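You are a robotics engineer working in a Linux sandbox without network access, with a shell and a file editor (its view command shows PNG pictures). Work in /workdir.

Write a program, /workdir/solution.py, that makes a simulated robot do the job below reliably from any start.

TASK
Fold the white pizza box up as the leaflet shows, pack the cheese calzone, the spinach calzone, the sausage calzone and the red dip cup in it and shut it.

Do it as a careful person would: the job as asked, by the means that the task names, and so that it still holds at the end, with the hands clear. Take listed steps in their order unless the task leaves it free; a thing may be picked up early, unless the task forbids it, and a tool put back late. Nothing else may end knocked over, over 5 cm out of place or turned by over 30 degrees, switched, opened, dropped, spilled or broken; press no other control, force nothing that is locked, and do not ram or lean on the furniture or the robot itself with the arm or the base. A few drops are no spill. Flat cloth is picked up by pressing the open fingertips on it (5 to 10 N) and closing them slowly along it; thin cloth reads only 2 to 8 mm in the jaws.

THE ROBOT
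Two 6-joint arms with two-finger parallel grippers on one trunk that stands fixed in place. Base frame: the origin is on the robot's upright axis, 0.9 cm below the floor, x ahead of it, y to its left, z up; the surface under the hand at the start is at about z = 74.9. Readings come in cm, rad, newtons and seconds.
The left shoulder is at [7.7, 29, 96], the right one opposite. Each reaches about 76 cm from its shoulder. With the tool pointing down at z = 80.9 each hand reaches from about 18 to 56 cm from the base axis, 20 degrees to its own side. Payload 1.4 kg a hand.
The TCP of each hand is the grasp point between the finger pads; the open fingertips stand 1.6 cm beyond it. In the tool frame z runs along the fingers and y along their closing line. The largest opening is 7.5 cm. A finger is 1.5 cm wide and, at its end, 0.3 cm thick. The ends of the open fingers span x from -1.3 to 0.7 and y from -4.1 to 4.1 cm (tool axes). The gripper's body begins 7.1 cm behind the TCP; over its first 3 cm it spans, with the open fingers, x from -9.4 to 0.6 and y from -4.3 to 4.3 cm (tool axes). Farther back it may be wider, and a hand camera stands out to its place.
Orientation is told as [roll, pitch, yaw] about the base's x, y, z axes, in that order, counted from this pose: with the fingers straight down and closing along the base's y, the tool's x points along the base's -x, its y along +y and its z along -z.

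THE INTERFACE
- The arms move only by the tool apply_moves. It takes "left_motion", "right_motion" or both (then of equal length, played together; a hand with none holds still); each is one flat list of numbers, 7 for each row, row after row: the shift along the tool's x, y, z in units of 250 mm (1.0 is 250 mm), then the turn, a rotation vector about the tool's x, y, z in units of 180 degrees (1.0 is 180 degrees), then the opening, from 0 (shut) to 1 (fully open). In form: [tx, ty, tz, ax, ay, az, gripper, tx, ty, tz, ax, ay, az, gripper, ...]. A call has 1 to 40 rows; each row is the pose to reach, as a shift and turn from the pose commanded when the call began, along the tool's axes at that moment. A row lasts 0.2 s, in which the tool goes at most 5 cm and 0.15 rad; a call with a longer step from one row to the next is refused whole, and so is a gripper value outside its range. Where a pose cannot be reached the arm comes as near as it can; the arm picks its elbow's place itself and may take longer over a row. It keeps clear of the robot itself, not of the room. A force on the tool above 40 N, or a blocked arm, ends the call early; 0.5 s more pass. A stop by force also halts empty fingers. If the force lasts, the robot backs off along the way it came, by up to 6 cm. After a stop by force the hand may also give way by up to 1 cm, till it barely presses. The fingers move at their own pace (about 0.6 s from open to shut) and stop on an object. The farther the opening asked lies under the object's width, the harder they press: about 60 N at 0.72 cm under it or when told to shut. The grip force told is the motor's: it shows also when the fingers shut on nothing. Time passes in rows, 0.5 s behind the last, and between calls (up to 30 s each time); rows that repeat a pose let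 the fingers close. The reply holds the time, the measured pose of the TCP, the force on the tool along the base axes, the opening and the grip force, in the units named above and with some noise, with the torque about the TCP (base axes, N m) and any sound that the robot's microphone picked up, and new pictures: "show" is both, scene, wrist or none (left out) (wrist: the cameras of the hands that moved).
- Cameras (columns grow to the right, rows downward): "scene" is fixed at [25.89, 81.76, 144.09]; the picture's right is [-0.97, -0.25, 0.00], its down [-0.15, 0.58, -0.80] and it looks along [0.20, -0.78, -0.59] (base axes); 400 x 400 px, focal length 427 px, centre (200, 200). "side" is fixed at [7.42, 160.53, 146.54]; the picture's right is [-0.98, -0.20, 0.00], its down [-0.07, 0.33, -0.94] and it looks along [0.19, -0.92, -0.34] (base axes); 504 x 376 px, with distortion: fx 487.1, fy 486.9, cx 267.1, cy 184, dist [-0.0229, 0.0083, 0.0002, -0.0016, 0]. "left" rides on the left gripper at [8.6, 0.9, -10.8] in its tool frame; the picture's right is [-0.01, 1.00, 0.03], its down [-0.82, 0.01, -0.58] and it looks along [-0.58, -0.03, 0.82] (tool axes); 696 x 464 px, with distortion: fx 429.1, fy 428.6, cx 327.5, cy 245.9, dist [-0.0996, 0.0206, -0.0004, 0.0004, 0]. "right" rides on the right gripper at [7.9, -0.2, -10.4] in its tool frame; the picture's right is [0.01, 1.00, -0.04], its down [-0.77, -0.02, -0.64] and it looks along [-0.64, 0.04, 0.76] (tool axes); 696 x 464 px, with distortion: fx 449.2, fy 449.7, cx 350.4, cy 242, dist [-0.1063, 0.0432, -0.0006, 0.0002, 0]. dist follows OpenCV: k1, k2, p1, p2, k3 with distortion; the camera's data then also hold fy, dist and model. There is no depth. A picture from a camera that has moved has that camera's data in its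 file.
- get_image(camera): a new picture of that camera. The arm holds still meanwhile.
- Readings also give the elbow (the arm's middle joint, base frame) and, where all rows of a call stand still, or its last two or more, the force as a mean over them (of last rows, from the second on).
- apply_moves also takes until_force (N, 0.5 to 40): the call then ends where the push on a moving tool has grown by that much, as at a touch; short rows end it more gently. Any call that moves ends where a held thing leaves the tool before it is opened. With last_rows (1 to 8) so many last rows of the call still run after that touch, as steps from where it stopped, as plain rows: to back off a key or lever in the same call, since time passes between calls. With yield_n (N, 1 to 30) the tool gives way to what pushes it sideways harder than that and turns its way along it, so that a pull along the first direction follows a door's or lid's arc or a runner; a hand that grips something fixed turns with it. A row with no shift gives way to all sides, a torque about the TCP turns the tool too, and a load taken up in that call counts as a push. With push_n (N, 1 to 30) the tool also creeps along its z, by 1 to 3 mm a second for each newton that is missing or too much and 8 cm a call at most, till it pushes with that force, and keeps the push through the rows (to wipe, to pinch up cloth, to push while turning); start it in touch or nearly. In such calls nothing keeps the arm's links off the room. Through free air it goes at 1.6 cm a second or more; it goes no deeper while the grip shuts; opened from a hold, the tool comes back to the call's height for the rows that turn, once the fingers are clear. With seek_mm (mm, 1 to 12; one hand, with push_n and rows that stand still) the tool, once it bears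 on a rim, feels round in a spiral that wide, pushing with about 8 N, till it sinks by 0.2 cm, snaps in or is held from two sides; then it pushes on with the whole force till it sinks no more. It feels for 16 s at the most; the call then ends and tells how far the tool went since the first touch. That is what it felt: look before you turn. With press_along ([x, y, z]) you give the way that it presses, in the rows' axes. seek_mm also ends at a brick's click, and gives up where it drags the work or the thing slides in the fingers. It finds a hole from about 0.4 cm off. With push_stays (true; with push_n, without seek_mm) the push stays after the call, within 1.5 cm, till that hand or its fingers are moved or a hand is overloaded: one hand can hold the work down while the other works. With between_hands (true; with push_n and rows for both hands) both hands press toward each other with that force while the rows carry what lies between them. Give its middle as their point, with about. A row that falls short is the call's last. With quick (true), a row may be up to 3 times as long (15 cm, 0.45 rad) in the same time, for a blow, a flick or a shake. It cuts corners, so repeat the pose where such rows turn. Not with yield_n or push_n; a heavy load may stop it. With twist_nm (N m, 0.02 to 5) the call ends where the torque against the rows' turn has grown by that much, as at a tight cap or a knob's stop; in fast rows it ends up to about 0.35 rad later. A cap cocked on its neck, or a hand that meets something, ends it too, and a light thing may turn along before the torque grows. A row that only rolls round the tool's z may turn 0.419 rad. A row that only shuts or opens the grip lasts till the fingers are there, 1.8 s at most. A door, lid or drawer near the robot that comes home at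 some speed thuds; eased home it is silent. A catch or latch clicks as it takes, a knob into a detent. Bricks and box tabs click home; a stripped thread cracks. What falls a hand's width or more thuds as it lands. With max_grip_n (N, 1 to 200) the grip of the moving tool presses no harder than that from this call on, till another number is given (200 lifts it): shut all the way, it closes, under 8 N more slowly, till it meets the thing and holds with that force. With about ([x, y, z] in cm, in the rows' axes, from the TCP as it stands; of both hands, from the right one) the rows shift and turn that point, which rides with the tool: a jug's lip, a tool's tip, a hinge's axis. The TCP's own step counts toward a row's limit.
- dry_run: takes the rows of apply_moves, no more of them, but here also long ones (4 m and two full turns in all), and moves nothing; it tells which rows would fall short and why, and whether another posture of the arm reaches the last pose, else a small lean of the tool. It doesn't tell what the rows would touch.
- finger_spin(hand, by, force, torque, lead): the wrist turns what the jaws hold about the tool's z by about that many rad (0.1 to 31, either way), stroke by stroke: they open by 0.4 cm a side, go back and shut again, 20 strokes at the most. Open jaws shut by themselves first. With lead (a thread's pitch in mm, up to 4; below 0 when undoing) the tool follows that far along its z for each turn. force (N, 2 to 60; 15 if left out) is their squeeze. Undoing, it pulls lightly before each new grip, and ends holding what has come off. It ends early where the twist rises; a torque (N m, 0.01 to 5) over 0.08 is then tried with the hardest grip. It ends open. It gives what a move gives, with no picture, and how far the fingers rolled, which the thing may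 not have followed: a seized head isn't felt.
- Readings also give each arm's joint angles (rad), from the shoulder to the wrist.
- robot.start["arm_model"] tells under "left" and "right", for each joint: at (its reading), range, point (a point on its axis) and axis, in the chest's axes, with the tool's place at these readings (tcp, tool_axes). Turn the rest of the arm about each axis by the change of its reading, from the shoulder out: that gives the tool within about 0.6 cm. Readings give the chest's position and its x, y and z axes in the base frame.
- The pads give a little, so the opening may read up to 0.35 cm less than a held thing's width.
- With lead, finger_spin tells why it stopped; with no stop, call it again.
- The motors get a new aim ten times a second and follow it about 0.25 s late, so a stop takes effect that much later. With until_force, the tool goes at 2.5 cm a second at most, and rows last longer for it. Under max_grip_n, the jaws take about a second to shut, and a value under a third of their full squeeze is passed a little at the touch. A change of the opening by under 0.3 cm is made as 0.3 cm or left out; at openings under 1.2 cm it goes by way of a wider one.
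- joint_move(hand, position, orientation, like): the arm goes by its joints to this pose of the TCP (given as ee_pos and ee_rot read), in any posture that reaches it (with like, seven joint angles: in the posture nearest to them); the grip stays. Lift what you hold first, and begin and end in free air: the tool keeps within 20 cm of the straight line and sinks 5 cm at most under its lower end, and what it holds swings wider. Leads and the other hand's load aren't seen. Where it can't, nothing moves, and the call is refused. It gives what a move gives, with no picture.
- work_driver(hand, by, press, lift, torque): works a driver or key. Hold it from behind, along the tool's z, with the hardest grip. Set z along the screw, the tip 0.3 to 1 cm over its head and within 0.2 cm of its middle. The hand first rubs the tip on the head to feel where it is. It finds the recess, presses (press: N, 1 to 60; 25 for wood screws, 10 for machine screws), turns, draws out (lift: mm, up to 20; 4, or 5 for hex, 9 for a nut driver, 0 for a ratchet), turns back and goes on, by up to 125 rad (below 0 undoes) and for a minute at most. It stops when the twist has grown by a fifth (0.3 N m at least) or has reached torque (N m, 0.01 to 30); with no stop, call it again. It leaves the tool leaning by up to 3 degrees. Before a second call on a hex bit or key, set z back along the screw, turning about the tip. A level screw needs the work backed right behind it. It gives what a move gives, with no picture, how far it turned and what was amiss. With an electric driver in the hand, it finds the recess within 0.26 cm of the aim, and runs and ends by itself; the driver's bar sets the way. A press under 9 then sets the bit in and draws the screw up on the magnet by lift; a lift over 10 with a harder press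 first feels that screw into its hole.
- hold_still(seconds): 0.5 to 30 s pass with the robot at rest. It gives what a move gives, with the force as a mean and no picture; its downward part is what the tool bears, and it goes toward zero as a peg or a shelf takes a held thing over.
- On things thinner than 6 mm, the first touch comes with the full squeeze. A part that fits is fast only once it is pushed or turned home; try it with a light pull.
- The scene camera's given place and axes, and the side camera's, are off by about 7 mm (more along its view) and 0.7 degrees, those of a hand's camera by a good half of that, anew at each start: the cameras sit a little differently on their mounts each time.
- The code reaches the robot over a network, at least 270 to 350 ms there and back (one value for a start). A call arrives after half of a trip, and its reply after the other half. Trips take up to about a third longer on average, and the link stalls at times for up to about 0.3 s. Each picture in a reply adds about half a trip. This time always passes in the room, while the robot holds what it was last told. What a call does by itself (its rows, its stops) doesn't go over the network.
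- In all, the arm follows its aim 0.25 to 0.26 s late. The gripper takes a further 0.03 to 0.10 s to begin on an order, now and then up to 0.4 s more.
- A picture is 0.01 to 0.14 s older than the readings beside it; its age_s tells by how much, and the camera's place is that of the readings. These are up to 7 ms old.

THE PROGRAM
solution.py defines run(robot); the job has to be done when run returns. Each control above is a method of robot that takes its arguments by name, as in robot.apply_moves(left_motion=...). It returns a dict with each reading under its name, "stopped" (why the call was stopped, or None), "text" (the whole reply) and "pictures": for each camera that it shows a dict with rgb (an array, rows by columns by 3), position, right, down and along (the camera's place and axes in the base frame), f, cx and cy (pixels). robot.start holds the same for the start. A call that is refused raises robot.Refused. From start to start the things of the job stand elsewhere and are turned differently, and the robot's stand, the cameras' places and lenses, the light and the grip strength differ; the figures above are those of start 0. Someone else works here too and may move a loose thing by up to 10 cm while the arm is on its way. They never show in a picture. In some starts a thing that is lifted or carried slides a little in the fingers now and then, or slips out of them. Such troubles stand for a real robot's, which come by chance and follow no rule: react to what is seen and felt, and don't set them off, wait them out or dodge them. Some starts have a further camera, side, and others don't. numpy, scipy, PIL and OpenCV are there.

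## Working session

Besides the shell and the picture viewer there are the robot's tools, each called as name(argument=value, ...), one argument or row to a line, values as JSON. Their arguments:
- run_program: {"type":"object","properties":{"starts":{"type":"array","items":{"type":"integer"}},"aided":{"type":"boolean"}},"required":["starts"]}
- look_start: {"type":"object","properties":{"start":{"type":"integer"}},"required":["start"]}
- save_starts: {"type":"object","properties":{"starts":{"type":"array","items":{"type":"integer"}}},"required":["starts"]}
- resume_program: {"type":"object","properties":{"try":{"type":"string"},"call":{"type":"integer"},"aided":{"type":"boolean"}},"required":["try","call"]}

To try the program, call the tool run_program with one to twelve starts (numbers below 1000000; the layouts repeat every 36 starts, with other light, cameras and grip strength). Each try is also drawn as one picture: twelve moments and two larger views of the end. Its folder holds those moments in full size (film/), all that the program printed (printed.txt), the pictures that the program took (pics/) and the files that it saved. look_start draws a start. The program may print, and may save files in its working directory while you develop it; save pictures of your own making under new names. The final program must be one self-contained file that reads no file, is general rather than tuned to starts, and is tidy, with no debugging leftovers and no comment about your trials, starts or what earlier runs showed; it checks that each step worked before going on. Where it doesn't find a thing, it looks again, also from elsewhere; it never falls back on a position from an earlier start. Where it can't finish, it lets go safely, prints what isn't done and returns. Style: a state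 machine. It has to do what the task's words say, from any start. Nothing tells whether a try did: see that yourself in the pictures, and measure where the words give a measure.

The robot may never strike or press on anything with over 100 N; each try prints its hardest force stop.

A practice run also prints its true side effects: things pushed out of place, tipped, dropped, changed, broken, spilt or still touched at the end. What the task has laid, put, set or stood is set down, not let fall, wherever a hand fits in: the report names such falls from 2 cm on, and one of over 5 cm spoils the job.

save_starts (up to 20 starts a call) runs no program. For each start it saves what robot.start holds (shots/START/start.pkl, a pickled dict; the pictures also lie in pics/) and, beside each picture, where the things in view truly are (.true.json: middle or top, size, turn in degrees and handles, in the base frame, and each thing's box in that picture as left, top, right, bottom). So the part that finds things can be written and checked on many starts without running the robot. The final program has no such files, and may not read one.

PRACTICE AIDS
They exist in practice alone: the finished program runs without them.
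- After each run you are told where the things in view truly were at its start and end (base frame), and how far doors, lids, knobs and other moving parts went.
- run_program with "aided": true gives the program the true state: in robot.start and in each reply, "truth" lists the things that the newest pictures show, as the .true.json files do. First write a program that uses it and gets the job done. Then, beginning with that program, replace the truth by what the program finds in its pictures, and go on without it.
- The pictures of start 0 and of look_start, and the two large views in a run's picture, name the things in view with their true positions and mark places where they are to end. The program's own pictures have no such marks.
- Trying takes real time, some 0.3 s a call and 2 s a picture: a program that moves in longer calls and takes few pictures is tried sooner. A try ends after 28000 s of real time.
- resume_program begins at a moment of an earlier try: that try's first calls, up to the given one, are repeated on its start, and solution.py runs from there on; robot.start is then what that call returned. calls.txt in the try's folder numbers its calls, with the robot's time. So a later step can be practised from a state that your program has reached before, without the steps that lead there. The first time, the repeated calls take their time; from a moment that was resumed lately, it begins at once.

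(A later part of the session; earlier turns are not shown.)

```bash
cd /workdir && cat dev/pack.py dev/job.py
```

```text
# Places in the box (x, y, turn). At each, the inner finger comes down beside the end of the one before it.
SLOTS = [(-3.1, -5.0, 0), (5.1, -3.1, 90), (3.1, 5.5, 180), (-5.1, 3.3, 270)]


@functools.cache
def grasps(kind):
    """Poses of the hand in the frame of a piece of food, with their costs."""
    if kind == "cup":
        choices = itertools.product(range(0, 360, 20), [0], range(-45, 41, 5), (0, -5, 5), [0])
    else:
        choices = itertools.product((0, 180), (0, -7, 7, -14, 14), range(-45, 41, 5), (0, -5, 5), (0, -1.2, 1.2))
    out, hand = {}, hand_spheres(7.5)
    for turn, skew, tilt, cant, along in choices:
        R = rz((turn + skew) * DEG) @ rot(X * cant * DEG) @ rot(Y * tilt * DEG) @ DOWN
        low = hand[:, :3] @ R[2] - hand[:, 3]
        if low[hand[:, 2] < -2.5].min() > low.min() + 0.4 and not (skew and along):
            T = frame(R, (along - 0.9 * R[0, 2], -0.9 * R[1, 2], 0.3 * (not cant) - low.min()))
            out[turn, skew, tilt, cant, along] = T, 0.0022 * skew ** 2 + 0.004 * abs(tilt) + 0.17 * abs(cant) + 0.2 * abs(along)
    return out


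def slot_of(cell, food):
    """The nearest place in the box, and how far off it the food lies."""
    off = np.linalg.norm(np.array(SLOTS)[:, :2] - food.within(cell.B), axis=1)
    return off.argmin(), off.min()


def packed(cell, food):
    """Whether a piece of food lies in the box, clear of where the lid's wings and flap come down."""
    S = moved(inv(cell.B), food.spheres(0))
    return (np.abs(S[:, :2] - (0, 0.3)).max(1) + S[:, 3]).max() < (9.05 if food.kind == "cup" else 9.9)


def slot_targets(cell, food):
    """The free places in the box, as (cost, pose in the box frame)."""
    taken = {slot_of(cell, f)[0] for f in cell.food if f is not food and cell.in_box(f)}
    if food.kind == "cup":
        return [(0, level(5.2 * np.sign(x), 0.35 + 5.45 * np.sign(y), turn, CARD / 2))
                for k, (x, y, _) in enumerate(SLOTS) if k not in taken for turn in range(0, 360, 30)]
    return [((0.1 + 0.15 * flipped) * ((k + 1) % 4 not in taken), level(*slot, CARD / 2) @ level(0, 0, 180 * flipped))
            for k, slot in enumerate(SLOTS) if k not in taken for flipped in (0, 1)]


def relay_targets(cell, cost):
    """Places on the open lid and on the base, where food can be taken up again with another grasp or by the other hand."""
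    free = [21, 25] * (not any(map(cell.on_lid, cell.food))) + [3] * (not any(map(cell.on_blank, cell.food)))
    return [(cost + 0.001 * abs(turn % 180 - 90), level(0, y, turn, CARD / 2)) for y in free for turn in range(0, 360, 30)]


def awkward(cell, P):
    """The cost of food lying at these places, too far from the shoulders or too near them."""
    reach = np.min([np.linalg.norm(P - arm.chain.base[:2], axis=-1) for arm in cell.arms.values()], 0)
    return 0.03 * np.maximum(np.abs(reach - 37) - 7, 0) + 0.04 * np.maximum(29 - P[..., 0], 0)


def aside_targets(cell, food, station):
    """Free places on the table, out of the way of the box as it goes to a station and is worked on there."""
    swept = moved(np.array([between(cell.B, station, t) for t in (0, 0.5, 1)]), outline_spheres({})).reshape(-1, 4)
    others = np.vstack([f.spheres(cell.table) for f in cell.food if f is not food] + [swept[:1]])
    poses = np.array([level(x, y, turn, cell.table) for x in range(24, 64, 3) for y in range(-51, 61, 3)
                      for turn in range(0, 180, 30) if np.hypot(*food.place - (x, y)) < 45])
    S = moved(poses, BODY[food.kind][::2])
    on_blank = Blocks(list(box_blocks(station, {}).values()) + list(box_blocks(cell.B, {}).values())).gap(S)
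    free = np.min([on_blank - 2.2, gap_between(S, swept) - 2, gap_between(S, others) - 2.5,
                   Blocks([cell.leaflet]).gap(S) - 8, cell.inland(S[..., :3]).min(1) - 3], 0)
    cost = 0.04 * np.maximum(8 - on_blank, 0) + 0.06 * np.maximum(5 - gap_between(S, others), 0)
    cost += awkward(cell, poses[:, :2, 3]) + 0.002 * np.linalg.norm(poses[:, :2, 3] - food.place, axis=1)
    return [(cost[k], inv(cell.B) @ poses[k] @ level(0, 0, turn))
            for k in [k for k in np.argsort(cost) if free[k] > 0][:90] for turn in (0, 180)]


def still_there(cell, arm, food):
    """A last look before the fingers come down beside a piece of food. If it has moved, they go up and look for it."""
    if food.alarms > 1 or not cell.map(cell.snap(arm.name)).misses(food):
        return True
    place, food.doubt = food.place, 2.0
    cell.watch(view(cell, arm, np.r_[place, cell.table], 38, 7.5))
    food.alarms += np.linalg.norm(food.place - place) < 1
    return False


class Carry:
    """Takes a piece of food to the best of some targets, each given as (cost, pose in the box frame)."""

    LOOK = shift(3, 0, -9)
    changes = ()

    def __init__(self, cell, food, targets):
        self.cell, self.food, self.targets = cell, food, targets
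        self.tried = cell.tried[food]
        self.score, self.ease, self.choice = -9.0, -9.0, None
        self.plan()

    def plan(self):
        cell, table = self.cell.without(self.food), grasps(self.food.kind)
        source = inv(cell.B) @ self.food.pose(cell.table)
        others = np.vstack([f.spheres(cell.table) for f in cell.food if not cell.in_box(f)] + [np.zeros((1, 4))])
        fingers = moved(self.food.pose(cell.table) @ np.array([T for T, _ in table.values()]), finger_spheres(7.5))
        crowded = dict(zip(table, 0.4 * np.maximum(1.8 - gap_between(fingers, others), 0)))
        picks = Ways(table, lambda *key: table[key][1] + crowded[key],
                     lambda *key: [source @ T for T in (table[key][0] @ self.LOOK, table[key][0], above(table[key][0], 8))],
                     7.5, margin=-0.5 if cell.in_box(self.food) else 0.3)
        # The walls merely guide a finger that brushes them, but the back ears would be bent outward.
        ears = Blocks([block for name, block in box_blocks(np.eye(4), cell.ang).items() if "back ear" in name])
        for arm in cell.arms.values():
            found = {pick.key: pick for pick in picks.rank(cell, arm, cell.B, self.tried) if not pick.blockers}
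            self.ease = max([self.ease] + [pick.score for pick in found.values()])
            found = dict(itertools.islice(found.items(), len(self.targets) and 2000 // len(self.targets) + 1))
            puts = found and Ways([(*key, n) for key in found for n in range(len(self.targets))],
                                  lambda *key: 1 - found[key[:-1]].score + self.targets[key[-1]][0],
                                  lambda *key: [above(self.targets[key[-1]][1], z) @ table[key[:-1]][0] for z in (8, 0)],
                                  6, margin=-1).rank(cell, arm, cell.B)
            put = next((put for put in puts if ears.gap(moved(put.poses[1], hand_spheres(6.5))) > 0.4), None)
            if put and put.score > self.score:
                self.score, self.choice = put.score, put

    def perform(self):
        cell, food, arm = self.cell, self.food, self.choice.arm
        cell.park(arm.other)
        grasp, expected = grasps(food.kind)[self.choice.key[:-1]][0], food.pose(cell.table)
        arm.go(expected @ grasp @ self.LOOK, 7.5, show="wrist")
        food.doubt += 1
        cell.watch()
        if food.kind == "cup":
            food.yaw = yaw_of(expected)
        distance, angle = apart(food.pose(cell.table), expected)
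        if food not in cell.food or distance > 2 or angle > 0.2:
            return
        self.tried.append((arm.name, self.choice.key[:-1]))
        arm.line(above(food.pose(cell.table) @ grasp, 3.2))
        arm.settle(0.2)
        if still_there(cell, arm, food):
            self.bring(arm, self.pick(arm, grasp))

    def bring(self, arm, held):
        """Sets the food down at its target or, if the box is no longer there, where it came from."""
        cell, target = self.cell, self.targets[self.choice.key[-1]][1]
        arm.go(cell.B @ above(target, 8) @ held, show="wrist")
        try:
            cell.confirm_box()
        except Fault:
            arm.go(self.food.pose(cell.table + 8) @ held)
            self.put(arm, held, self.food.pose(cell.table + CARD))
            raise
        self.put(arm, held, cell.B @ target)

    def pick(self, arm, grasp):
        """Takes the food low down with a light grip; gives the hand's pose in the food's frame."""
        cell, food = self.cell, self.food
        T = food.pose(cell.table) @ grasp
        arm.line(above(T, 0.3), step=0.8)
        arm.settle(0.2)
        touch_down(arm, T, TIP)
        floor = lowest(moved(arm.pose(), finger_spheres(7.5))) + 0.1
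        # The hand keeps a height best when it comes to it from above.
        T = food.pose(floor) @ grasp
        arm.line([above(T, 2), T], step=0.8)
        for _ in range(2):
            high = (arm.pose() - T)[2, 3]
            if high > 0.15:
                arm.line(above(arm.target(), -high))
        arm.send([arm.slack()], 0, 10, max_grip_n=4)
        self.feel(arm)
        held = inv(food.pose(floor)) @ arm.pose()
        held[:2, 3] += held[:2, 1] * ((grasp - held)[:2, 3] @ held[:2, 1])
        cell.food.remove(food)
        arm.burden = moved(inv(held), BODY[food.kind])
        arm.line(above(T, 7.5 if cell.on_blank(food) else 3), step=0.8)
        self.feel(arm)
        return held

    def feel(self, arm):
        if not 4.0 < arm.width < 6.3:
            raise Fault(f"the {self.food.kind} is not between the fingers")

    def put(self, arm, held, target):
        cell, food = self.cell, self.food
        arm.line(above(target, np.clip((arm.target() - target @ held)[2, 3] - 0.8, 2, 6.8)) @ held)
        arm.settle(0.4)
        arm.line(target @ held, step=0.8)
        arm.settle(0.3, 2)
        self.feel(arm)
        arm.jaws(min(7.5, arm.width + 1.2), max_grip_n=200, loose=True)
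        food.put(arm.pose() @ inv(held))
        cell.food.append(food)
        arm.burden = arm.burden[:0]
        self.tried.clear()
        arm.rise(9, show="wrist")
        cell.study()
        cell.watch()
        if food.doubt > 0.6:
            cell.watch(view(cell, arm, target[:3, 3], 30))


def strokes(cell, food):
    """The best of the free ways to slide a piece of food, as {(direction, length): cost}."""
    blocks, out = Blocks([cell.leaflet] + cell.without(food).things()), {}
    for turn, length in itertools.product(range(0, 360, 20), (6, 11, 17)):
        path = food.spheres(cell.table) + np.linspace(0, length, 7)[:, None, None] * np.r_[rz(turn * DEG) @ X, 0]
        gap = np.minimum(blocks.gap(path), cell.inland(path[..., :3]).min(1) - 3)
        gain = awkward(cell, food.place) - awkward(cell, path[-1, :, :2].mean(0))
        if gain > -0.05 and (gap[1:] > np.clip(gap[0] - 0.2, -0.7, 2)).all():
            out[turn, length] = 0.05 * max(6 - gap[-1], 0) + 0.016 * length - 2 * gain
    return dict(sorted(out.items(), key=lambda item: item[1])[:12])


class Rake:
    """Slides a piece of food that lies where it cannot be grasped, with the shut fingers set down behind it."""

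    STANCES = stances((0, 15, 30, 42, 51, 58), 30)
    changes = ()

    def __init__(self, cell, food):
        self.cell, self.food, self.tried = cell, food, cell.tried["Rake", "food"]
        costs, body = strokes(cell, food), food.spheres(0) - (*food.place, 0, 0)
        along = {turn: rz(turn * DEG) @ X for turn, _ in costs}
        rear = {turn: (body[:, 3] - body[:, :3] @ a)[np.abs(body[:, :3] @ cross(Z, a)) < 1.5].max() for turn, a in along.items()}
        # A stroke is made with the tips trailing; the flatter the fingers lie, the more they may rest on the food.
        keys = [(turn, length, behind, *stance) for turn, length in costs for stance, R in self.STANCES.items()
                for behind, flat in ((1.5, -0.1), (0.3, 0.6), (-0.8, 0.7)) if -R[:, 2] @ along[turn] > flat]

        def poses(turn, length, behind, *stance):
            R, a = self.STANCES[stance], along[turn]
            height = max(0, 2 + (behind + 1.3) * R[2, 2] / max(-R[:, 2] @ a, 0.05))
            T = inv(cell.B) @ placed(R, (*food.place, cell.table + height) - (rear[turn] + behind) * a)
            return [shift(*(s * a + z * Z) @ cell.B[:3, :3]) @ T for s, z in ((0, 4), (0, 0), (length + 1, 0), (length, 6))]

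        ways = keys and Ways(keys, lambda turn, length, behind, *_: costs[turn, length] + 0.25 * (1.5 - behind), poses, 0, margin=0.3)
        choices = [c for arm in cell.arms.values() if ways for c in ways.rank(cell.without(food), arm, cell.B, self.tried)]
        self.choice = max((c for c in choices if not c.blockers), key=lambda c: c.score, default=None)

    def perform(self):
        cell, food, arm = self.cell, self.food, self.choice.arm
        (turn, length), start = self.choice.key[:2], np.r_[food.place, cell.table]
        along, (hover, low) = rz(turn * DEG) @ X, cell.B @ self.choice.poses[:2]
        food.doubt += 1
        cell.watch(view(cell, arm, start, 32))
        if food not in cell.food or np.linalg.norm(food.place - start[:2]) > 1:
            return
        self.tried.append((arm.name, self.choice.key))
        cell.park(arm.other)
        arm.go(hover, 0)
        arm.settle(0.3)
        if not still_there(cell, arm, food):
            return
        arm.line(low, step=0.8)
        arm.bear(-2.5 * Z)
        arm.nudge((length + 1) * along, 0.8, push=2 * along - 2 * Z, loose=True)
        arm.rise(6, -along)
        food.put(shift(*length * along) @ food.pose(0))
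        cell.watch(view(cell, arm, start + 0.6 * length * along, 38))
def look_round(cell, aside=0.0):
    """Pictures of all of the table that the hands can reach."""
    shots = []
    for arm in cell.arms.values():
        for x, y, distance in ((32, 12, 45), (66, 4, 55), (58, 42, 48), (36, 52, 45)):
            shots += view(cell, arm, np.array([x + aside / 2, (y + aside) * SIDE[arm.name], cell.table]), distance, 7.5)
        cell.park(arm)
    return shots + [cell.snap("scene")]


def calibrate(cell, arm, shots):
    """Learns the errors of an arm, its camera and its fingers from views of the blank with the hand turned all ways."""
    shots = [s for s in shots if s.camera == arm.name]
    cell.park(arm.other)
    for k, (height, turns) in enumerate(((15, (0, 180)), (11, (90, 270)), (12, (45, 135, 225, 315)),
                                         (5, (0, 180)), (5, (90, 270)))):
        choice = Ways(itertools.product((0, 15), turns, (-8, 12, 20) if k < 3 else (0, 5)),
                      lambda tilt, turn, y: 0.01 * tilt + 0.01 * abs(y - 3),
                      lambda tilt, turn, y: [placed(rot(Y * -tilt * DEG) @ rz(turn * DEG) @ DOWN, np.array([0, y, height]))],
                      7.5).best(cell, arm)
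        if choice:
            arm.go(cell.B @ choice.poses[0], 7.5, show="wrist")
            shots += cell.fresh
            cell.confirm_box()
        offset = tool_offset(shots) if k >= 2 else None
        if offset is not None:
            arm.offset = offset
            return


def release(cell, arm):
    """Sets down or lets go what the hand holds and lifts it clear; each move is made as far as it will go."""
    with contextlib.suppress(Fault):
        if len(arm.burden) and arm.width > 3:
            arm.nudge(-Z * (lowest(moved(arm.pose(), arm.burden)) - cell.table - CARD), 0.8, loose=True)
        arm.bear((0, 0, 0), rows=2)
    arm.burden = arm.burden[:0]
    with contextlib.suppress(Fault):
        arm.jaws(min(7.5, arm.width + 1.5 * (arm.width > 0.08)), max_grip_n=200, loose=True)
    away = unit((arm.pose() - arm.other.pose())[:3, 3] * (1, 1, 0))
    for aside in (0 * away, 3 * away, 3 * X, 3 * Y * SIDE[arm.name]):
        height = lowest(arm.spheres()) - cell.table
        if height < 8:
            with contextlib.suppress(Fault):
                arm.rise(10 - height, aside)


def release_both(cell):
    """Frees the hands, the upper one first, as the lower one may be holding the blank in place."""
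    arms = sorted(cell.arms.values(), key=lambda arm: -arm.pose()[2, 3])
    for arm in arms:
        release(cell, arm)
    for arm in arms:
        with contextlib.suppress(cell.robot.Refused):
            arm.resync()


def easiest(steps):
    """The step that is done best where the box lies, and its plan."""
    return max(((step, step.plan(step.cell.B)) for step in steps), key=lambda pair: pair[1].score, default=(None, NO_PLAN))


class State(enum.Enum):
    SURVEY = "find the box"
    SIDES = "fold the sides up"
    EARS = "fold the ears in"
    FRONT = "roll the front wall over the ears"
    FLAPS = "fold the lid's wings and flap"
    PACK = "pack the food"
    READY = "look the packed box over"
    SHUT = "shut the lid"
    CHECK = "check the shut box"
    FIND_FOOD = "look for the food"
    RECOVER = "let go and look again"
    GIVE_UP = "give up"
    DONE = "done"


class Job:
    """The state machine. A visit to a state does one piece of what the measured box still lacks."""

    STAGES = list(State)[:9]
    VISITS = {State.SURVEY: 4, State.SIDES: 28, State.EARS: 28, State.FRONT: 36, State.FLAPS: 32, State.PACK: 28,
              State.READY: 20, State.SHUT: 16, State.CHECK: 5, State.FIND_FOOD: 12, State.RECOVER: 40, State.GIVE_UP: 1}
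    # How far each panel is bent so that it springs back to about upright, and the least angle that will do.
    # The flap is left leaning outward: it holds the lid shut by pressing on the front wall.
    BENDS = {"side": (148, 76), "front ear": (148, 70), "back ear": (165, 84), "wing": (160, 84), "flap": (112, 61)}

    def __init__(self, robot):
        self.cell = Cell(robot)
        self.first = self.cell.fresh
        self.state = self.stage = State.SURVEY
        self.visits = collections.Counter()
        self.step, self.moves, self.trouble = None, [], "it did not work in several tries"

    def run(self):
        while self.state is not State.DONE:
            self.state = self.visit(self.state)

    def visit(self, state):
        self.visits[state] += 1
        if state in self.STAGES:
            self.stage, self.step = state, None
        if self.visits[state] > self.VISITS[state]:
            return State.GIVE_UP
        try:
            return getattr(self, state.name.lower())()
        except (Fault, self.cell.robot.Refused) as fault:
            self.trouble = str(fault)
            return State.RECOVER

    def survey(self):
        cell = self.cell
        shots = look_round(cell, 4 * (self.visits[State.SURVEY] - 1))
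        middle = sorted(shots[:-1], key=lambda s: abs(s.on_level(s.size / 2, cell.table)[0, 1]))[:4]
        cell.find_box(shots[-1:] + middle + self.first, 26, 180)
        blank = [(T, low - 0.8, high + 0.8) for T, low, high in box_blocks(cell.B, cell.ang).values()]
        shots, self.first = self.first + shots, []
        for arm in (None, *cell.arms.values()):
            if arm:
                calibrate(cell, arm, shots)
            for shot in shots:
                cell.box.place(shot)
            *cell.edges, foot = find_edges([Map(shot, cell.table, blank) for shot in shots], cell.B[:2, 3])
            cell.leaflet = (above(foot, cell.table), (0, -22, 0), (20, 22, 27))
        cell.watch(shots)
        return State.SIDES

    def find_food(self):
        self.cell.watch(look_round(self.cell, (0, 7, -7)[self.visits[State.FIND_FOOD] % 3]))
        return self.stage

    def lacking(self, *kinds):
        """The next step for each panel of these kinds that does not stand yet."""
        cell, steps = self.cell, []
        for name in PANELS:
            kind = name.rstrip("+-")
            if kind not in kinds:
                continue
            bend = Ear if "ear" in kind else Sweep
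            (top, least), tries = self.BENDS[kind], min(len(cell.tried[bend.__name__, name]), 3)
            if cell.ang[name] < 8 and bend is Sweep:
                steps.append(Pinch(cell, name))
            elif cell.ang[name] < least - 3 * max(tries - 1, 0):
                steps.append(bend(cell, name, min(top + 4 * tries, 172)))
        return steps

    def advance(self, steps):
        """Does the easiest of the steps, or the next thing that brings the box to a place where it can be done."""
        cell = self.cell
        if cell.food_missing():
            return State.FIND_FOOD
        step, plan = easiest(steps)
        station, blockers = best_station(cell, step, plan, self.moves)
        strays = list(filter(cell.on_lid if self.stage in (State.READY, State.SHUT) else cell.on_blank, cell.food))
        if strays + blockers:
            return self.clear((strays + blockers)[0], station)
        if station is not cell.B:
            step, plan = easiest([Move(cell, wall, station) for wall in handles(cell)])
            if not plan.work:
                step, plan = easiest([Drag(cell, station)])
            if not plan.work:
                raise Fault("the box cannot be moved")
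        self.step, self.moves = step, self.moves + [step] if isinstance(step, (Move, Drag)) else []
        step.perform(plan)
        return self.stage

    def clear(self, food, station):
        """Takes a piece of food out of the way; if there is no place for it, the work goes round it."""
        cell = self.cell
        carries = [Carry(cell, food, targets) for targets in (aside_targets(cell, food, station), relay_targets(cell, 0.8))]
        food.toll += 0.05
        if carries[0].ease < 0.2 and Rake(cell, food).choice or any(carry.choice for carry in carries):
            return self.carry(carries)
        food.toll += 1
        return self.stage

    def carry(self, carries):
        self.step = max(carries, key=lambda carry: carry.score)
        if self.step.ease < 0.2:
            rake = Rake(self.cell, self.step.food)
            if rake.choice and not (self.step.choice and len(rake.tried) > 5):
                self.step = rake
        if not self.step.choice:
            raise Fault(f"a {self.step.food.kind} is out of reach")
        self.step.perform()
        return self.stage

    def sides(self):
        steps = self.lacking("side")
        return self.advance(steps) if steps else State.EARS

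    def set_right(self, names):
        """The steps that set these panels to their proper angles, unless that has just been done."""
        return [Move(self.cell, name, self.cell.B) for name in names if all(move.name != name for move in self.moves)]

    def overbent(self, *kinds):
        return self.set_right(name for kind in kinds for name in PANELS
                              if name.startswith(kind) and self.cell.ang[name] > Move.ANGLES[kind][1])

    def ears(self):
        # The inner wall's edge is lifted first: afterwards the ears would be in the hand's way.
        if apply(unfold(self.cell.ang)["inner"], (0, -21.9, 0))[2] < 0.75:
            return self.advance([Pinch(self.cell, "inner")])
        steps = self.lacking("front ear", "back ear")
        # The ears of a side that leans inward would jam on the base.
        return self.advance(self.overbent("side") or steps) if steps else State.FRONT

    def front(self):
        cell = self.cell
        if cell.box.latched:
            return State.FLAPS if cell.clicks >= 2 or len(cell.tried["Latch", "front"]) > 1 else self.advance([Latch(cell)])
        # The ears of a side that has sagged stand too high for the inner wall to get over them.
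        return self.advance(self.set_right(name for name in handles(cell) if cell.ang[name] < 78) or [Roll(cell)])

    def lid_folds(self):
        return self.lacking("wing") or self.lacking("flap") or self.overbent("wing", "flap")

    def flaps(self):
        steps = self.lid_folds()
        return self.advance(steps) if steps else State.PACK

    def pack(self):
        cell = self.cell
        if cell.food_missing():
            return State.FIND_FOOD
        loose = [food for food in cell.food if not packed(cell, food)]
        if not loose:
            return State.READY
        carries = [Carry(cell, food, slot_targets(cell, food)) for food in loose]
        if max(carry.score for carry in carries) < 0.3:
            carries += [Carry(cell, food, relay_targets(cell, 0.3)) for food in loose]
        return self.carry(carries)

    def ready(self):
        """A finger may have bent a panel while packing; an ear that stands outward would keep the back wall down."""
        cell, ears, visits = self.cell, ("back ear+", "back ear-"), self.visits[State.READY]
        shots = overview(cell, (0, 9, 2), 38)
        cell.box.loosen(0.4, 1)
        cell.inspect(shots, ears)
        cell.watch(shots)
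        if cell.food_missing() or not all(packed(cell, food) for food in cell.food):
            return State.PACK
        steps = [Ear(cell, name, min(88 + 12 * visits, 165)) for name in ears if cell.ang[name] < 79] or self.lid_folds()
        return self.advance(steps) if steps and visits < 14 else State.SHUT

    def shut(self):
        cell = self.cell
        if lid_shut(cell):
            return State.CHECK
        lifted = lid_slope(cell) > 4 or len(cell.tried["LiftLid", "lid"]) > 2 * len(cell.tried["ShutLid", "lid"]) + (lid_slope(cell) < 1)
        return self.advance([ShutLid(cell) if lifted else LiftLid(cell)])

    def check(self):
        cell = self.cell
        cell.box.loosen(0.4, 1)
        cell.inspect(overview(cell, (0, -1, 5), 42, Y), ["lid"])
        cell.park(*cell.arms.values())
        return State.DONE if lid_shut(cell) else State.SHUT

    def recover(self):
        cell = self.cell
        release_both(cell)
        if self.stage is not State.SURVEY:
            shots = overview(cell, (0, 5, 0), 44)
            cell.park(*cell.arms.values())
            scene = cell.snap("scene")
            cell.find_box([scene] + shots, 15, 45)
            cell.inspect(shots, self.step.changes if self.step else [])
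            cell.watch([scene] + shots)
        return self.stage

    def give_up(self):
        try:
            release_both(self.cell)
            self.cell.park(*self.cell.arms.values())
        except (Fault, self.cell.robot.Refused) as fault:
            print(f"The hands could not be drawn clear: {fault}")
        left = ", ".join(stage.value for stage in self.STAGES[self.STAGES.index(self.stage):])
        print(f"Not done: {left}. Last trouble: {self.trouble}.")
        return State.DONE


def run(robot):
    Job(robot).run()
```

```bash
cd /workdir && cat dev/arm.py dev/lid.py
```

```text
class Fault(Exception):
    """A step did not go as planned."""


class Arm:
    """Moves one arm. Poses are true ones; the motors' friction and the reading's error are allowed for."""

    DEAD = np.array([0.0055, 0.0055, 0.0035, 0.018, 0.017, 0.013])
    SAG = np.array([0, 0.004, 0.0025, 0.001, 0, 0])
    STIFF = np.array([80.0, 80, 80, 15, 10, 10])
    # How far (cm) the fingertips stay behind their reading for each newton that they push with.
    GIVE = 0.045

    def __init__(self, cell, name):
        self.cell, self.name = cell, name
        self.chain = Chain(name, cell.robot.start["arm_model"][name])
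        self.err = Errors(self.chain)
        self.offset = np.eye(4)
        self.trim = np.zeros((2, 6))
        self.burden = np.zeros((0, 4))
        self.update(cell.robot.start)
        self.grip = self.width / 7.5
        self.restart()

    def restart(self):
        self.cmd, self.goal, self.cancelled = self.read.copy(), self.q.copy(), None
        self.way, self.load = np.zeros(6), np.zeros(6)

    def resync(self):
        """In free air, commands the present pose outright, as it is not sure where a failed move left the command."""
        T = self.read
        self.cell.call("joint_move", hand=self.name, position=T[:3, 3].tolist(), orientation=rpy_of(T).tolist(),
                       like=self.chain.reading(self.q).tolist())
        self.restart()
        self.cmd = T

    def cancel(self):
        """A stop cancels the commands of both arms; the aim of a push is kept in mind."""
        self.cancelled, self.cmd = self.cmd if self.load.any() else None, self.read.copy()

    def resumed(self, count):
        """A motion of so many rows that takes a cancelled push up again."""
        if self.cancelled is None:
            return {}
        return self.motion([between(self.cmd, self.cancelled, min((k + 1) / 4, 1)) for k in range(count)], [self.grip] * count)

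    def accept(self):
        """Takes the place where the arm has got to as its goal."""
        self.goal = self.q.copy()

    def update(self, reply):
        if self.name + "_ee_pos" in reply:
            self.read = pose_of(reply[self.name + "_ee_pos"], reply[self.name + "_ee_rot"])
            self.q = self.chain.ik(self.read)[0]
            self.width = reply[self.name + "_grip_width"]
            self.squeeze = reply[self.name + "_gripper_force"]
            self.force = np.array(reply[self.name + "_contact_force"])

    @property
    def other(self):
        return self.cell.arms["left" if self.name == "right" else "right"]

    def pose(self):
        return self.err.true(self.read) @ self.offset

    def target(self):
        return self.err.true(self.chain.fk(self.goal)) @ self.offset

    def reading(self, T):
        """What is read when the tool truly stands at T."""
        return self.err.read(T @ inv(self.offset))

    def solve(self, readings):
        """Joint angles for poses as they are read."""
        Q, room = self.chain.ik(readings)
        if room.min() < min(self.chain.ik(self.read)[1], 0) - 0.06:
            raise Fault(f"{self.name} arm: the pose is out of its range")
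        return np.clip(Q, self.chain.low + 0.02, self.chain.high - 0.02)

    def spheres(self):
        return arm_spheres(self.chain, self.chain.ik(self.pose())[0], self.width)

    def aims(self, Q, push=(0, 0, 0), spot=TIP):
        """Poses to command for these joint angles, so that the tool's spot pushes with that force."""
        out, before = [], self.load
        for k, q in enumerate(Q):
            way = np.clip(self.way + (q - self.goal) / 0.003, -1, 1)
            full = np.r_[push, cross(self.chain.fk(q)[:3, :3] @ spot, push)]
            load = before + (full - before) * min(1, (k + 1) / min(len(Q), 3))
            # The motors take up their friction over several rows, or the force read jumps.
            n = int(np.abs(way - self.way)[:3].max() / (0.6 if np.linalg.norm(push) > 10 else 1.1)) + 1
            for t in np.arange(1, n + 1) / n:
                p, w, f = (a + t * (b - a) for a, b in ((self.goal, q), (self.way, way), (self.load, load)))
                J = self.chain.jacobian(p)
                friction = w * (self.DEAD + 0.00055 * np.abs(J[2])) + ((1 - w) * self.trim[0] + (1 + w) * self.trim[1]) / 2
                out.append(self.chain.fk(p + friction - self.SAG + J.T @ f / 100 / self.STIFF))
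            self.goal, self.way, self.load = q, way, load
        return out

    def join(self, aims):
        """Fills in aims where a step would be too long for one row."""
        out = []
        for A, B in zip([self.cmd] + aims, aims):
            d, a = apart(A, B)
            n = int(max(d / 4.8, a / 0.145)) + 1
            out += [between(A, B, (i + 1) / n) for i in range(n)]
        return out

    def motion(self, aims, grips):
        """The rows through these aims, which from now on count as commanded."""
        rows = [(*D[:3, 3] / 25, *rotvec(D[:3, :3]) / np.pi, grip) for D, grip in zip(inv(self.cmd) @ aims, grips)]
        self.cmd, self.grip, self.cancelled = aims[-1], rows[-1][-1], None
        return {self.name + "_motion": np.ravel(rows).tolist()}

    def send(self, aims, width=None, hold=1, loose=False, **options):
        """Plays the aims. The opening goes to width (cm), or through a list of widths.

        A loose move goes on where the fingers lose what is between them.
        """
        hold = hold if self.other.cancelled is None else max(hold, 4 - len(aims))
        aims = self.join(aims + [aims[-1] if aims else self.cmd] * hold)
        grips = np.atleast_1d(self.grip if width is None else np.divide(width, 7.5))
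        grips = np.interp(np.arange(len(aims)), np.linspace(0, max(len(aims) - hold - 1, 1), len(grips)), grips)
        show = options.pop("show", "none")
        for k in range(0, len(aims), 40):
            passed = [self.cmd] + aims[k:k + 40]
            reply = self.cell.call("apply_moves", **self.motion(passed[1:], grips[k:]), **self.other.resumed(len(passed) - 1),
                                   show=show if k + 40 >= len(aims) else "none", **options)
            if reply["stopped"]:
                self.cancel()
                self.other.cancel()
                if "held thing left" in reply["stopped"] and (loose or self.other.name + " hand" in reply["stopped"]):
                    done = min(k + int(re.search(r"row (\d+)", reply["stopped"])[1]), len(aims) - 1)
                    return self.send(aims[done:], grips[done:] * 7.5, 0, loose, show=show)
                self.restart()
                raise Fault(f"{self.name} arm: {reply['stopped']}")
            short = re.search(r"out of reach.*row (\d+): (.*?); short by ([\d.]+)", reply["text"])
            if short:
                A, B = passed[int(short[1]) - 1:][:2]
                self.cmd = between(B, A, min(1, float(short[3]) / (apart(A, B)[0] + 1e-6)))
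                self.accept()
                raise Fault(f"{self.name} arm: {short[2]}")
        return reply

    def line(self, poses, step=1.5, turn=0.1, push=(0, 0, 0), spot=TIP, **options):
        """Straight lines through the poses."""
        path, A = [], self.chain.fk(self.goal)
        for T in np.reshape(poses, (-1, 4, 4)):
            B = self.reading(T)
            d, a = apart(A, B)
            n = int(max(d / step, a / turn) - 1e-6) + 1
            path += [between(A, B, (i + 1) / n) for i in range(n)]
            A = B
        return self.send(self.aims(self.solve(np.array(path)), push, spot), **options)

    def through(self, poses, push, spots, widths=None, **options):
        """Goes on from where it has got to through close poses, each with its own spot and opening."""
        self.accept()
        aims, openings = [], [self.grip * 7.5]
        for k, (T, spot) in enumerate(zip(poses, spots)):
            more = self.aims([self.solve(self.reading(T))], push, spot)
            aims += more
            openings += openings[-1:] * (len(more) - 1) + [widths[k] if widths else openings[-1]]
        return self.send(aims, openings[1:], loose=True, **options)

    def nudge(self, way, step=1.5, **options):
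        """A straight move from where the hand has got to."""
        self.accept()
        return self.line(shift(*way) @ self.pose(), step, **options)

    def bear(self, push, spot=TIP, rows=3, **options):
        """Pushes, where the hand has got to, with this force."""
        self.accept()
        return self.send(self.aims([self.goal] * rows, push, spot), loose=True, **options)

    def rise(self, height, aside=(0, 0, 0), **options):
        """Ends any push and lifts the hand, toward the shoulder as far as its reach demands."""
        self.accept()
        T = self.pose()
        home = unit((self.chain.base - T[:3, 3]) * (1, 1, 0))
        ends = [shift(*(height * Z + aside + back * home)) @ T for back in (0, 1, 2, -1, 4, -3)]
        end = max(ends, key=lambda E: min(self.chain.ik(self.reading(E))[1], 0))
        return self.line([T] * (1 + self.load.any()) + [end], loose=True, **options)

    def jaws(self, width, rows=3, **options):
        return self.send([], width, rows, **options)

    def slack(self):
        """The aim that takes the strain off the joints, so that the hand does not creep on."""
        self.goal, self.way, self.load = self.q.copy(), np.zeros(6), np.zeros(6)
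        return self.chain.fk(self.goal - self.SAG)

    def adapt(self, rate):
        """Learns each joint's friction, in the way that it last went, from how far it stayed short."""
        short = np.clip(self.goal - self.q, -0.02, 0.02) * (np.abs(self.way) > 0.9)
        self.trim[(self.way > 0).astype(int), range(6)] += rate * short

    def settle(self, within=0.15, tries=3):
        """In free air, takes out what the arm has stayed short of its goal."""
        for _ in range(tries):
            d, a = apart(self.read, self.chain.fk(self.goal))
            if d < within and a < 0.025:
                break
            self.adapt(0.7)
            short = self.goal - self.q
            self.way = np.where(np.abs(short) > 0.003, np.sign(short), self.way)
            self.send(self.aims([self.goal]))

    def go(self, T, width=None, **options):
        """Goes to a pose through free air."""
        end = self.solve(self.reading(T))
        gap = self.cell.gauge(self, max(self.width, width or 0))
        self.trim *= 0.5
        Q = [q for a, b in self.route(self.goal, end, gap) for q in self.steps(a, b, 3.4, 0.115)]
        return self.send(self.aims(self.lowered(Q, gap) if len(self.burden) else Q), width, **options)

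    def lowered(self, Q, gap):
        """The path, brought as far down as there is room, so that what the hand carries has no long way to fall."""
        T, down = self.chain.fk(np.array(Q)), np.eye(4) - shift(*Z)
        height, drop = lowest(moved(T, self.burden)) - self.cell.table, np.zeros(len(Q))
        for _ in range(30):
            trial = np.clip(height - 3, 0, drop + 0.5)
            q, room = self.chain.ik(T + trial[:, None, None] * down)
            drop = np.where((room > 0.03) & (gap(q) > 2.9), trial, drop)
        run = np.cumsum(np.r_[0, np.linalg.norm(np.diff(T[:, :2, 3], axis=0), axis=1) + 0.3])
        eased = (height - drop - 0.5 * np.abs(run - run[:, None])).max(1)
        return self.chain.ik(T + np.maximum(height - eased, 0)[:, None, None] * down)[0]

    def steps(self, a, b, step, turn):
        T = self.chain.fk(np.linspace(a, b, 5))
        d, w = np.max([apart(A, B) for A, B in zip(T, T[1:])], 0) * 4
        return np.linspace(a, b, int(max(d / step, w / turn)) + 2)[1:]

    def route(self, start, end, gap):
        """Legs in joint space that keep clear of everything; the ends may lie closer than the rest."""
        ends = [(self.chain.fk(q), min(gap(q) - 0.3, 2.5)) for q in (start, end)]

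        def clear(a, b):
            Q = self.steps(a, b, 1.5, 0.08)
            P = self.chain.fk(Q)[:, :3, 3]
            need = np.min([g + 0.2 * np.linalg.norm(P - T[:3, 3], axis=1) for T, g in ends], 0)
            return (gap(Q) > np.minimum(need, 2.5)).all()

        def raised(q, T):
            ways = [T @ shift(0, 0, -back) for back in (0, 4)]
            Q, room = self.chain.ik(np.array([shift(0, 0, up) @ A for up in (5, 10) for A in ways]))
            return [p for p in Q[room > 0.05] if clear(q, p)]

        if clear(start, end):
            return [(start, end)]
        trees = [[[q]] + [[q, p] for p in raised(q, T)] for q, (T, _) in zip((start, end), ends)]
        for a in trees[0]:
            for b in trees[1]:
                if clear(a[-1], b[-1]):
                    return list(zip(a + b[::-1], (a + b[::-1])[1:]))
        rng = np.random.default_rng(0)
        for k in range(1500):
            target = np.clip(start + (end - start) * rng.random() + rng.normal(0, 0.6, 6),
                             self.chain.low + 0.1, self.chain.high - 0.1)
            joined = []
            for tree in trees[::1 if k % 2 else -1]:
                near = min(tree, key=lambda p: np.linalg.norm(p[-1] - target))
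                if not joined:
                    target = near[-1] + (target - near[-1]) * min(1, 0.7 / np.linalg.norm(target - near[-1]))
                if self.chain.ik(self.chain.fk(target))[1] < 0.05 or not clear(near[-1], target):
                    break
                tree.append(near + [target])
                joined.append(tree)
            if len(joined) == 2:
                nodes, legs = trees[0][-1] + trees[1][-1][-2::-1], []
                while len(nodes) > 1:
                    far = next(j for j in range(len(nodes) - 1, 0, -1) if j == 1 or clear(nodes[0], nodes[j]))
                    legs.append((nodes[0], nodes[far]))
                    nodes = nodes[far:]
                return legs
        raise Fault(f"{self.name} arm: no free way")
def lid_slope(cell):
    """The direction in which the lid's far edge lies from the back crease."""
    return cell.ang["back"] + 0.79 * cell.ang["lid"]


def lid_shut(cell):
    """A lid that has been pressed home more than once is given the benefit of the measure's error."""
    return cell.ang["back"] + cell.ang["lid"] > 180 - 1.5 * np.clip(len(cell.tried["ShutLid", "lid"]), 1, 3)


class LidStep(Step):
    """Work on the lid, while the other hand holds the base down between the food."""

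    STATION = (40, 7, 178)

    def __init__(self, cell):
        super().__init__(cell, "lid")
        self.C = crease("back")
        food = moved(inv(cell.B), np.vstack([f.spheres(cell.table) for f in cell.food]))
        spots = np.array([[(x, y, CARD / 2, 0)] for x in np.arange(-6, 6.1, 0.5) for y in np.arange(-3, 1.1, 0.5)])
        self.spot = apply(inv(crease("front")), spots[gap_between(spots, food).argmax(), 0, :3])
        self.helps = Ways(itertools.product(range(-30, 31, 10), (1, -1)), lambda fore, flip: 0.005 * abs(fore),
                          self.helping, 0, family("back"), 0.2)

    def helping(self, fore, flip):
        return [crease("front") @ leaning(fore, flip, -18, self.spot + z * Z)[0] for z in (0, 7)]

    def hold(self, choice):
        self.approach(choice.arm, choice.poses[-1], 0)
        T = self.cell.B @ choice.poses[-2]
        choice.arm.line(above(T, 3.5))
        choice.arm.settle(0.3)
        press(choice.arm, T, 14)


class LiftLid(LidStep):
    """Lifts the lid and the back wall by a wing, so that they stay high enough for a finger to get under them."""

    def __init__(self, cell):
        super().__init__(cell)
        self.ways = Ways(itertools.product((1, -1), (29, 26), (1, -1), (-20, 0), (0, 10, 20, 35)),
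                         lambda wing, y, flip, first, last: 0.02 * (29 - y) + 0.004 * (first + 20) + 0.01 * (35 - last),
                         lambda *key: [above(self.pose(key, 0), 5)] + [self.pose(key, t) for t in (0, 0.5, 1)], 3.5, PANELS)

    def pose(self, key, share):
        name = "wing+" if key[0] > 0 else "wing-"
        place = apply(unfold({"back": share * (50 + key[4] / 2), name: 92})[name], (12.1 * key[0], key[1], 0))
        lean = np.interp(share, (0, 1), key[3:])
        return aim(place, (0, np.tan(lean * DEG), -1), (0, key[2], 0), np.array([0, 0, 0.8]))

    def work(self, arm, key, plan):
        cell = self.cell
        self.approach(arm, plan.work.poses[0], 3.5)
        arm.line(cell.B @ self.pose(key, 0), step=1)
        arm.settle(0.3)
        arm.jaws(0, 6, max_grip_n=8)
        if arm.width < 0.08:
            raise Fault("the wing is not between the fingers")
        for a, b in ((0, 1), (1, 0.5)):
            arm.line([cell.B @ self.pose(key, t) for t in np.linspace(a, b, 10)[1:]], step=2.5, loose=True)
        arm.jaws(3.5, max_grip_n=200)
        arm.rise(0, -6 * arm.pose()[:3, 2])
        cell.ang["back"] = 16


class ShutLid(LidStep):
    """Swings the lid over with shut fingers, tucks its flap in with the other hand and presses it home.

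    The hand's path is told by the lid's slope, the sum of the two creases' angles.
    """

    def __init__(self, cell):
        self.raised, self.bend = cell.ang["back"] > 30, min(cell.ang["lid"], 50)
        self.start = start = max(self.bend + 30, 60) if self.raised else lid_slope(cell) / 0.93
        self.lead = 7 if self.raised else 3
        super().__init__(cell)

        def poses(*key):
            return ([above(self.pose(key, start, self.lead), z) for z in (7, 0)]
                    + [self.pose(key, a) for a in (60, 100, 140, 183) if a > start])

        self.ways = Ways(itertools.product(range(-30, 31, 10), (1, -1), (-4, 0, 4), (13, 11.5, 10)),
                         lambda fore, flip, u, reach: 0.004 * abs(fore) + 0.02 * abs(u) + 0.03 * (13 - reach),
                         poses, 0, PANELS)

    def helping(self, fore, flip):
        return ([self.tucking((fore, flip), *place) for place in ((2, 6), (-4, 7.5), (-0.5, 4))]
                + super().helping(fore, flip) * int(not self.raised))

    def tucking(self, key, depth, height):
        return crease("front") @ leaning(*key, -40, (-depth, 0, height))[0]

    def pose(self, key, angle, out=0.0):
        lean = np.interp(angle, (100, 180), (40, 15))
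        if self.raised:
            # A lid that has been bent before would come down ahead of the back wall, so it is first pushed at its crease.
            back, reach = min(angle - self.bend, 94), np.interp(angle, (self.bend + 94, 150, 163), (1.5, 5, key[3]))
        else:
            # The fingers rub down the upright lid as they push it, which keeps the box from tipping.
            back, reach = min(0.8 * angle, 90), np.interp(angle, (70, 100, 150), (15.8, key[3] + 3, key[3]))
        P = bent(back) @ shift(5.3, 0, 0) @ bent(angle - back)
        p = apply(P, (reach, 0, -0.3))
        if angle < 95 - lean:
            edge, along = apply(P, (20.3, 0, -0.3)), bent(95 - lean)[:3, 0]
            p = edge - along * min(20.3 - reach, edge[2] / along[2] - np.clip(edge[2] - 1.5, 0, 1))
        return self.C @ leaning(key[0], key[1], -lean, p + (out, key[2], 0))[0]

    def follow(self, arm, key, start, end, step=2.5, force=0.0):
        angles = np.linspace(start, end, int(abs(end - start) / 5) + 2)[1:]
        arm.accept()
        arm.line([self.cell.B @ self.pose(key, a) for a in angles], step, push=-force * Z)

    def hold(self, choice):
        if not self.raised:
            super().hold(choice)

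    def work(self, arm, key, plan):
        cell, helper, grip = self.cell, arm.other, plan.help.key
        self.approach(arm, plan.work.poses[0], 0)
        self.get_under(arm, key)
        if not self.raised:
            self.follow(arm, key, self.start, 105)
            helper.rise(0, -9 * helper.pose()[:3, 2])
            cell.ang.update(back=80, lid=25)
        helper.go(cell.B @ plan.help.poses[1], 0)
        helper.line([cell.B @ self.tucking(grip, depth, 4) for depth in (-3.5, -0.5)], step=1)
        self.follow(arm, key, self.start if self.raised else 105, 150, 1.5)
        if arm.force @ (self.H @ bent(150))[:3, 2] < -8.5 and not self.raised:
            return self.give_way(arm, key, 22)
        self.feel_wall(helper, grip)
        cell.ang.update(back=90, lid=74)
        if not any(self.tuck(arm, key, grip, more) for more in (0, 0.5, -0.5)):
            return self.give_way(arm, key, 44)
        for angle in (177, 180, 183):
            self.follow(arm, key, angle - 3, angle, 0.4, 4)
        # The creases set while the lid is held down.
        arm.bear(-18 * Z, rows=30)
        self.follow(arm, key, 180, 163)
        arm.rise(8)
        cell.box.loosen(1, 2)

    def review(self, arm):
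        self.cell.inspect(overview(self.cell, (0, 1, 5), 42, 0.7 * X), self.changes)

    def give_way(self, arm, key, rest):
        """Lets the lid spring open again, as a wing or the flap has landed on a wall."""
        end = max(self.start, 50)
        self.follow(arm, key, 135, end)
        arm.line([self.cell.B @ above(self.pose(key, end, self.lead), z) for z in (0, 7)])
        self.cell.ang.update(back=48, lid=rest)

    def get_under(self, arm, key):
        """Brings the fingertips under the lid, along the table if that is low."""
        cell, out = self.cell, self.H[:3, 0]
        T = cell.B @ self.pose(key, self.start, self.lead)
        tip = apply(T, corner(T[:3, :3]))
        on_table = tip[2] < cell.table + 0.6 and cell.inland(tip) > 1
        arm.line(above(T, 2 * on_table))
        arm.settle(0.3)
        if on_table:
            touch_down(arm, above(T, cell.table - tip[2]), TIP)
            arm.nudge(0.3 * Z)
        arm.line(shift(*-self.lead * out) @ arm.target(), 0.5)

    def feel_wall(self, helper, grip):
        """Finds out, by nudging the front wall, how far the box has slid under the push on its lid."""
        cell = self.cell
        helper.line(cell.B @ self.tucking(grip, 0.2, 4), step=0.3)
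        slid = apply(inv(cell.B) @ helper.pose(), TIP) - apply(self.tucking(grip, -0.2, 4), TIP)
        cell.shift_box(cell.B @ shift(0, slid[1], 0))

    def felt_slope(self, arm):
        """The lid's slope as the fingers that rest on it tell it."""
        T = arm.pose()
        _, y, z = apply(inv(self.cell.B) @ T, corner(T[:3, :3]))
        return 180 - np.arctan2(z - 5.6, 10.66 - y) / DEG

    def tuck(self, arm, key, grip, more):
        """The other hand pushes the flap in over the front wall and goes down with it; tells whether it went in."""
        helper, B, before, stalls = arm.other, self.cell.B, 0, 0
        helper.line([B @ self.tucking(grip, *place) for place in ((-3, 4.5), (-4, 7.5))])
        helper.settle(0.3)
        self.follow(arm, key, 150, 163, 1.2)
        arm.settle(0.3, 2)
        for _ in range(10):
            slope = self.felt_slope(arm)
            if slope > 171.5:
                break
            stalls = np.clip(stalls + (1 if slope < before + 1 else -1), 0, 4)
            depth, height = (np.interp(slope, (160, 170), ends) for ends in ((1.9, 1.1), (8.2, 5.8)))
            helper.line(B @ self.tucking(grip, depth + more + 0.2 * stalls, height), step=0.5, push=4 * B[:3, 1])
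            self.follow(arm, key, slope, slope + 3, 0.4, 4 + 2.5 * stalls)
            before = slope
        tucked = self.felt_slope(arm) > 170
        if not tucked:
            self.follow(arm, key, 163, 152, 1)
        helper.line([B @ self.tucking(grip, depth, 6.6) for depth in (0, -4)])
        return tucked
```

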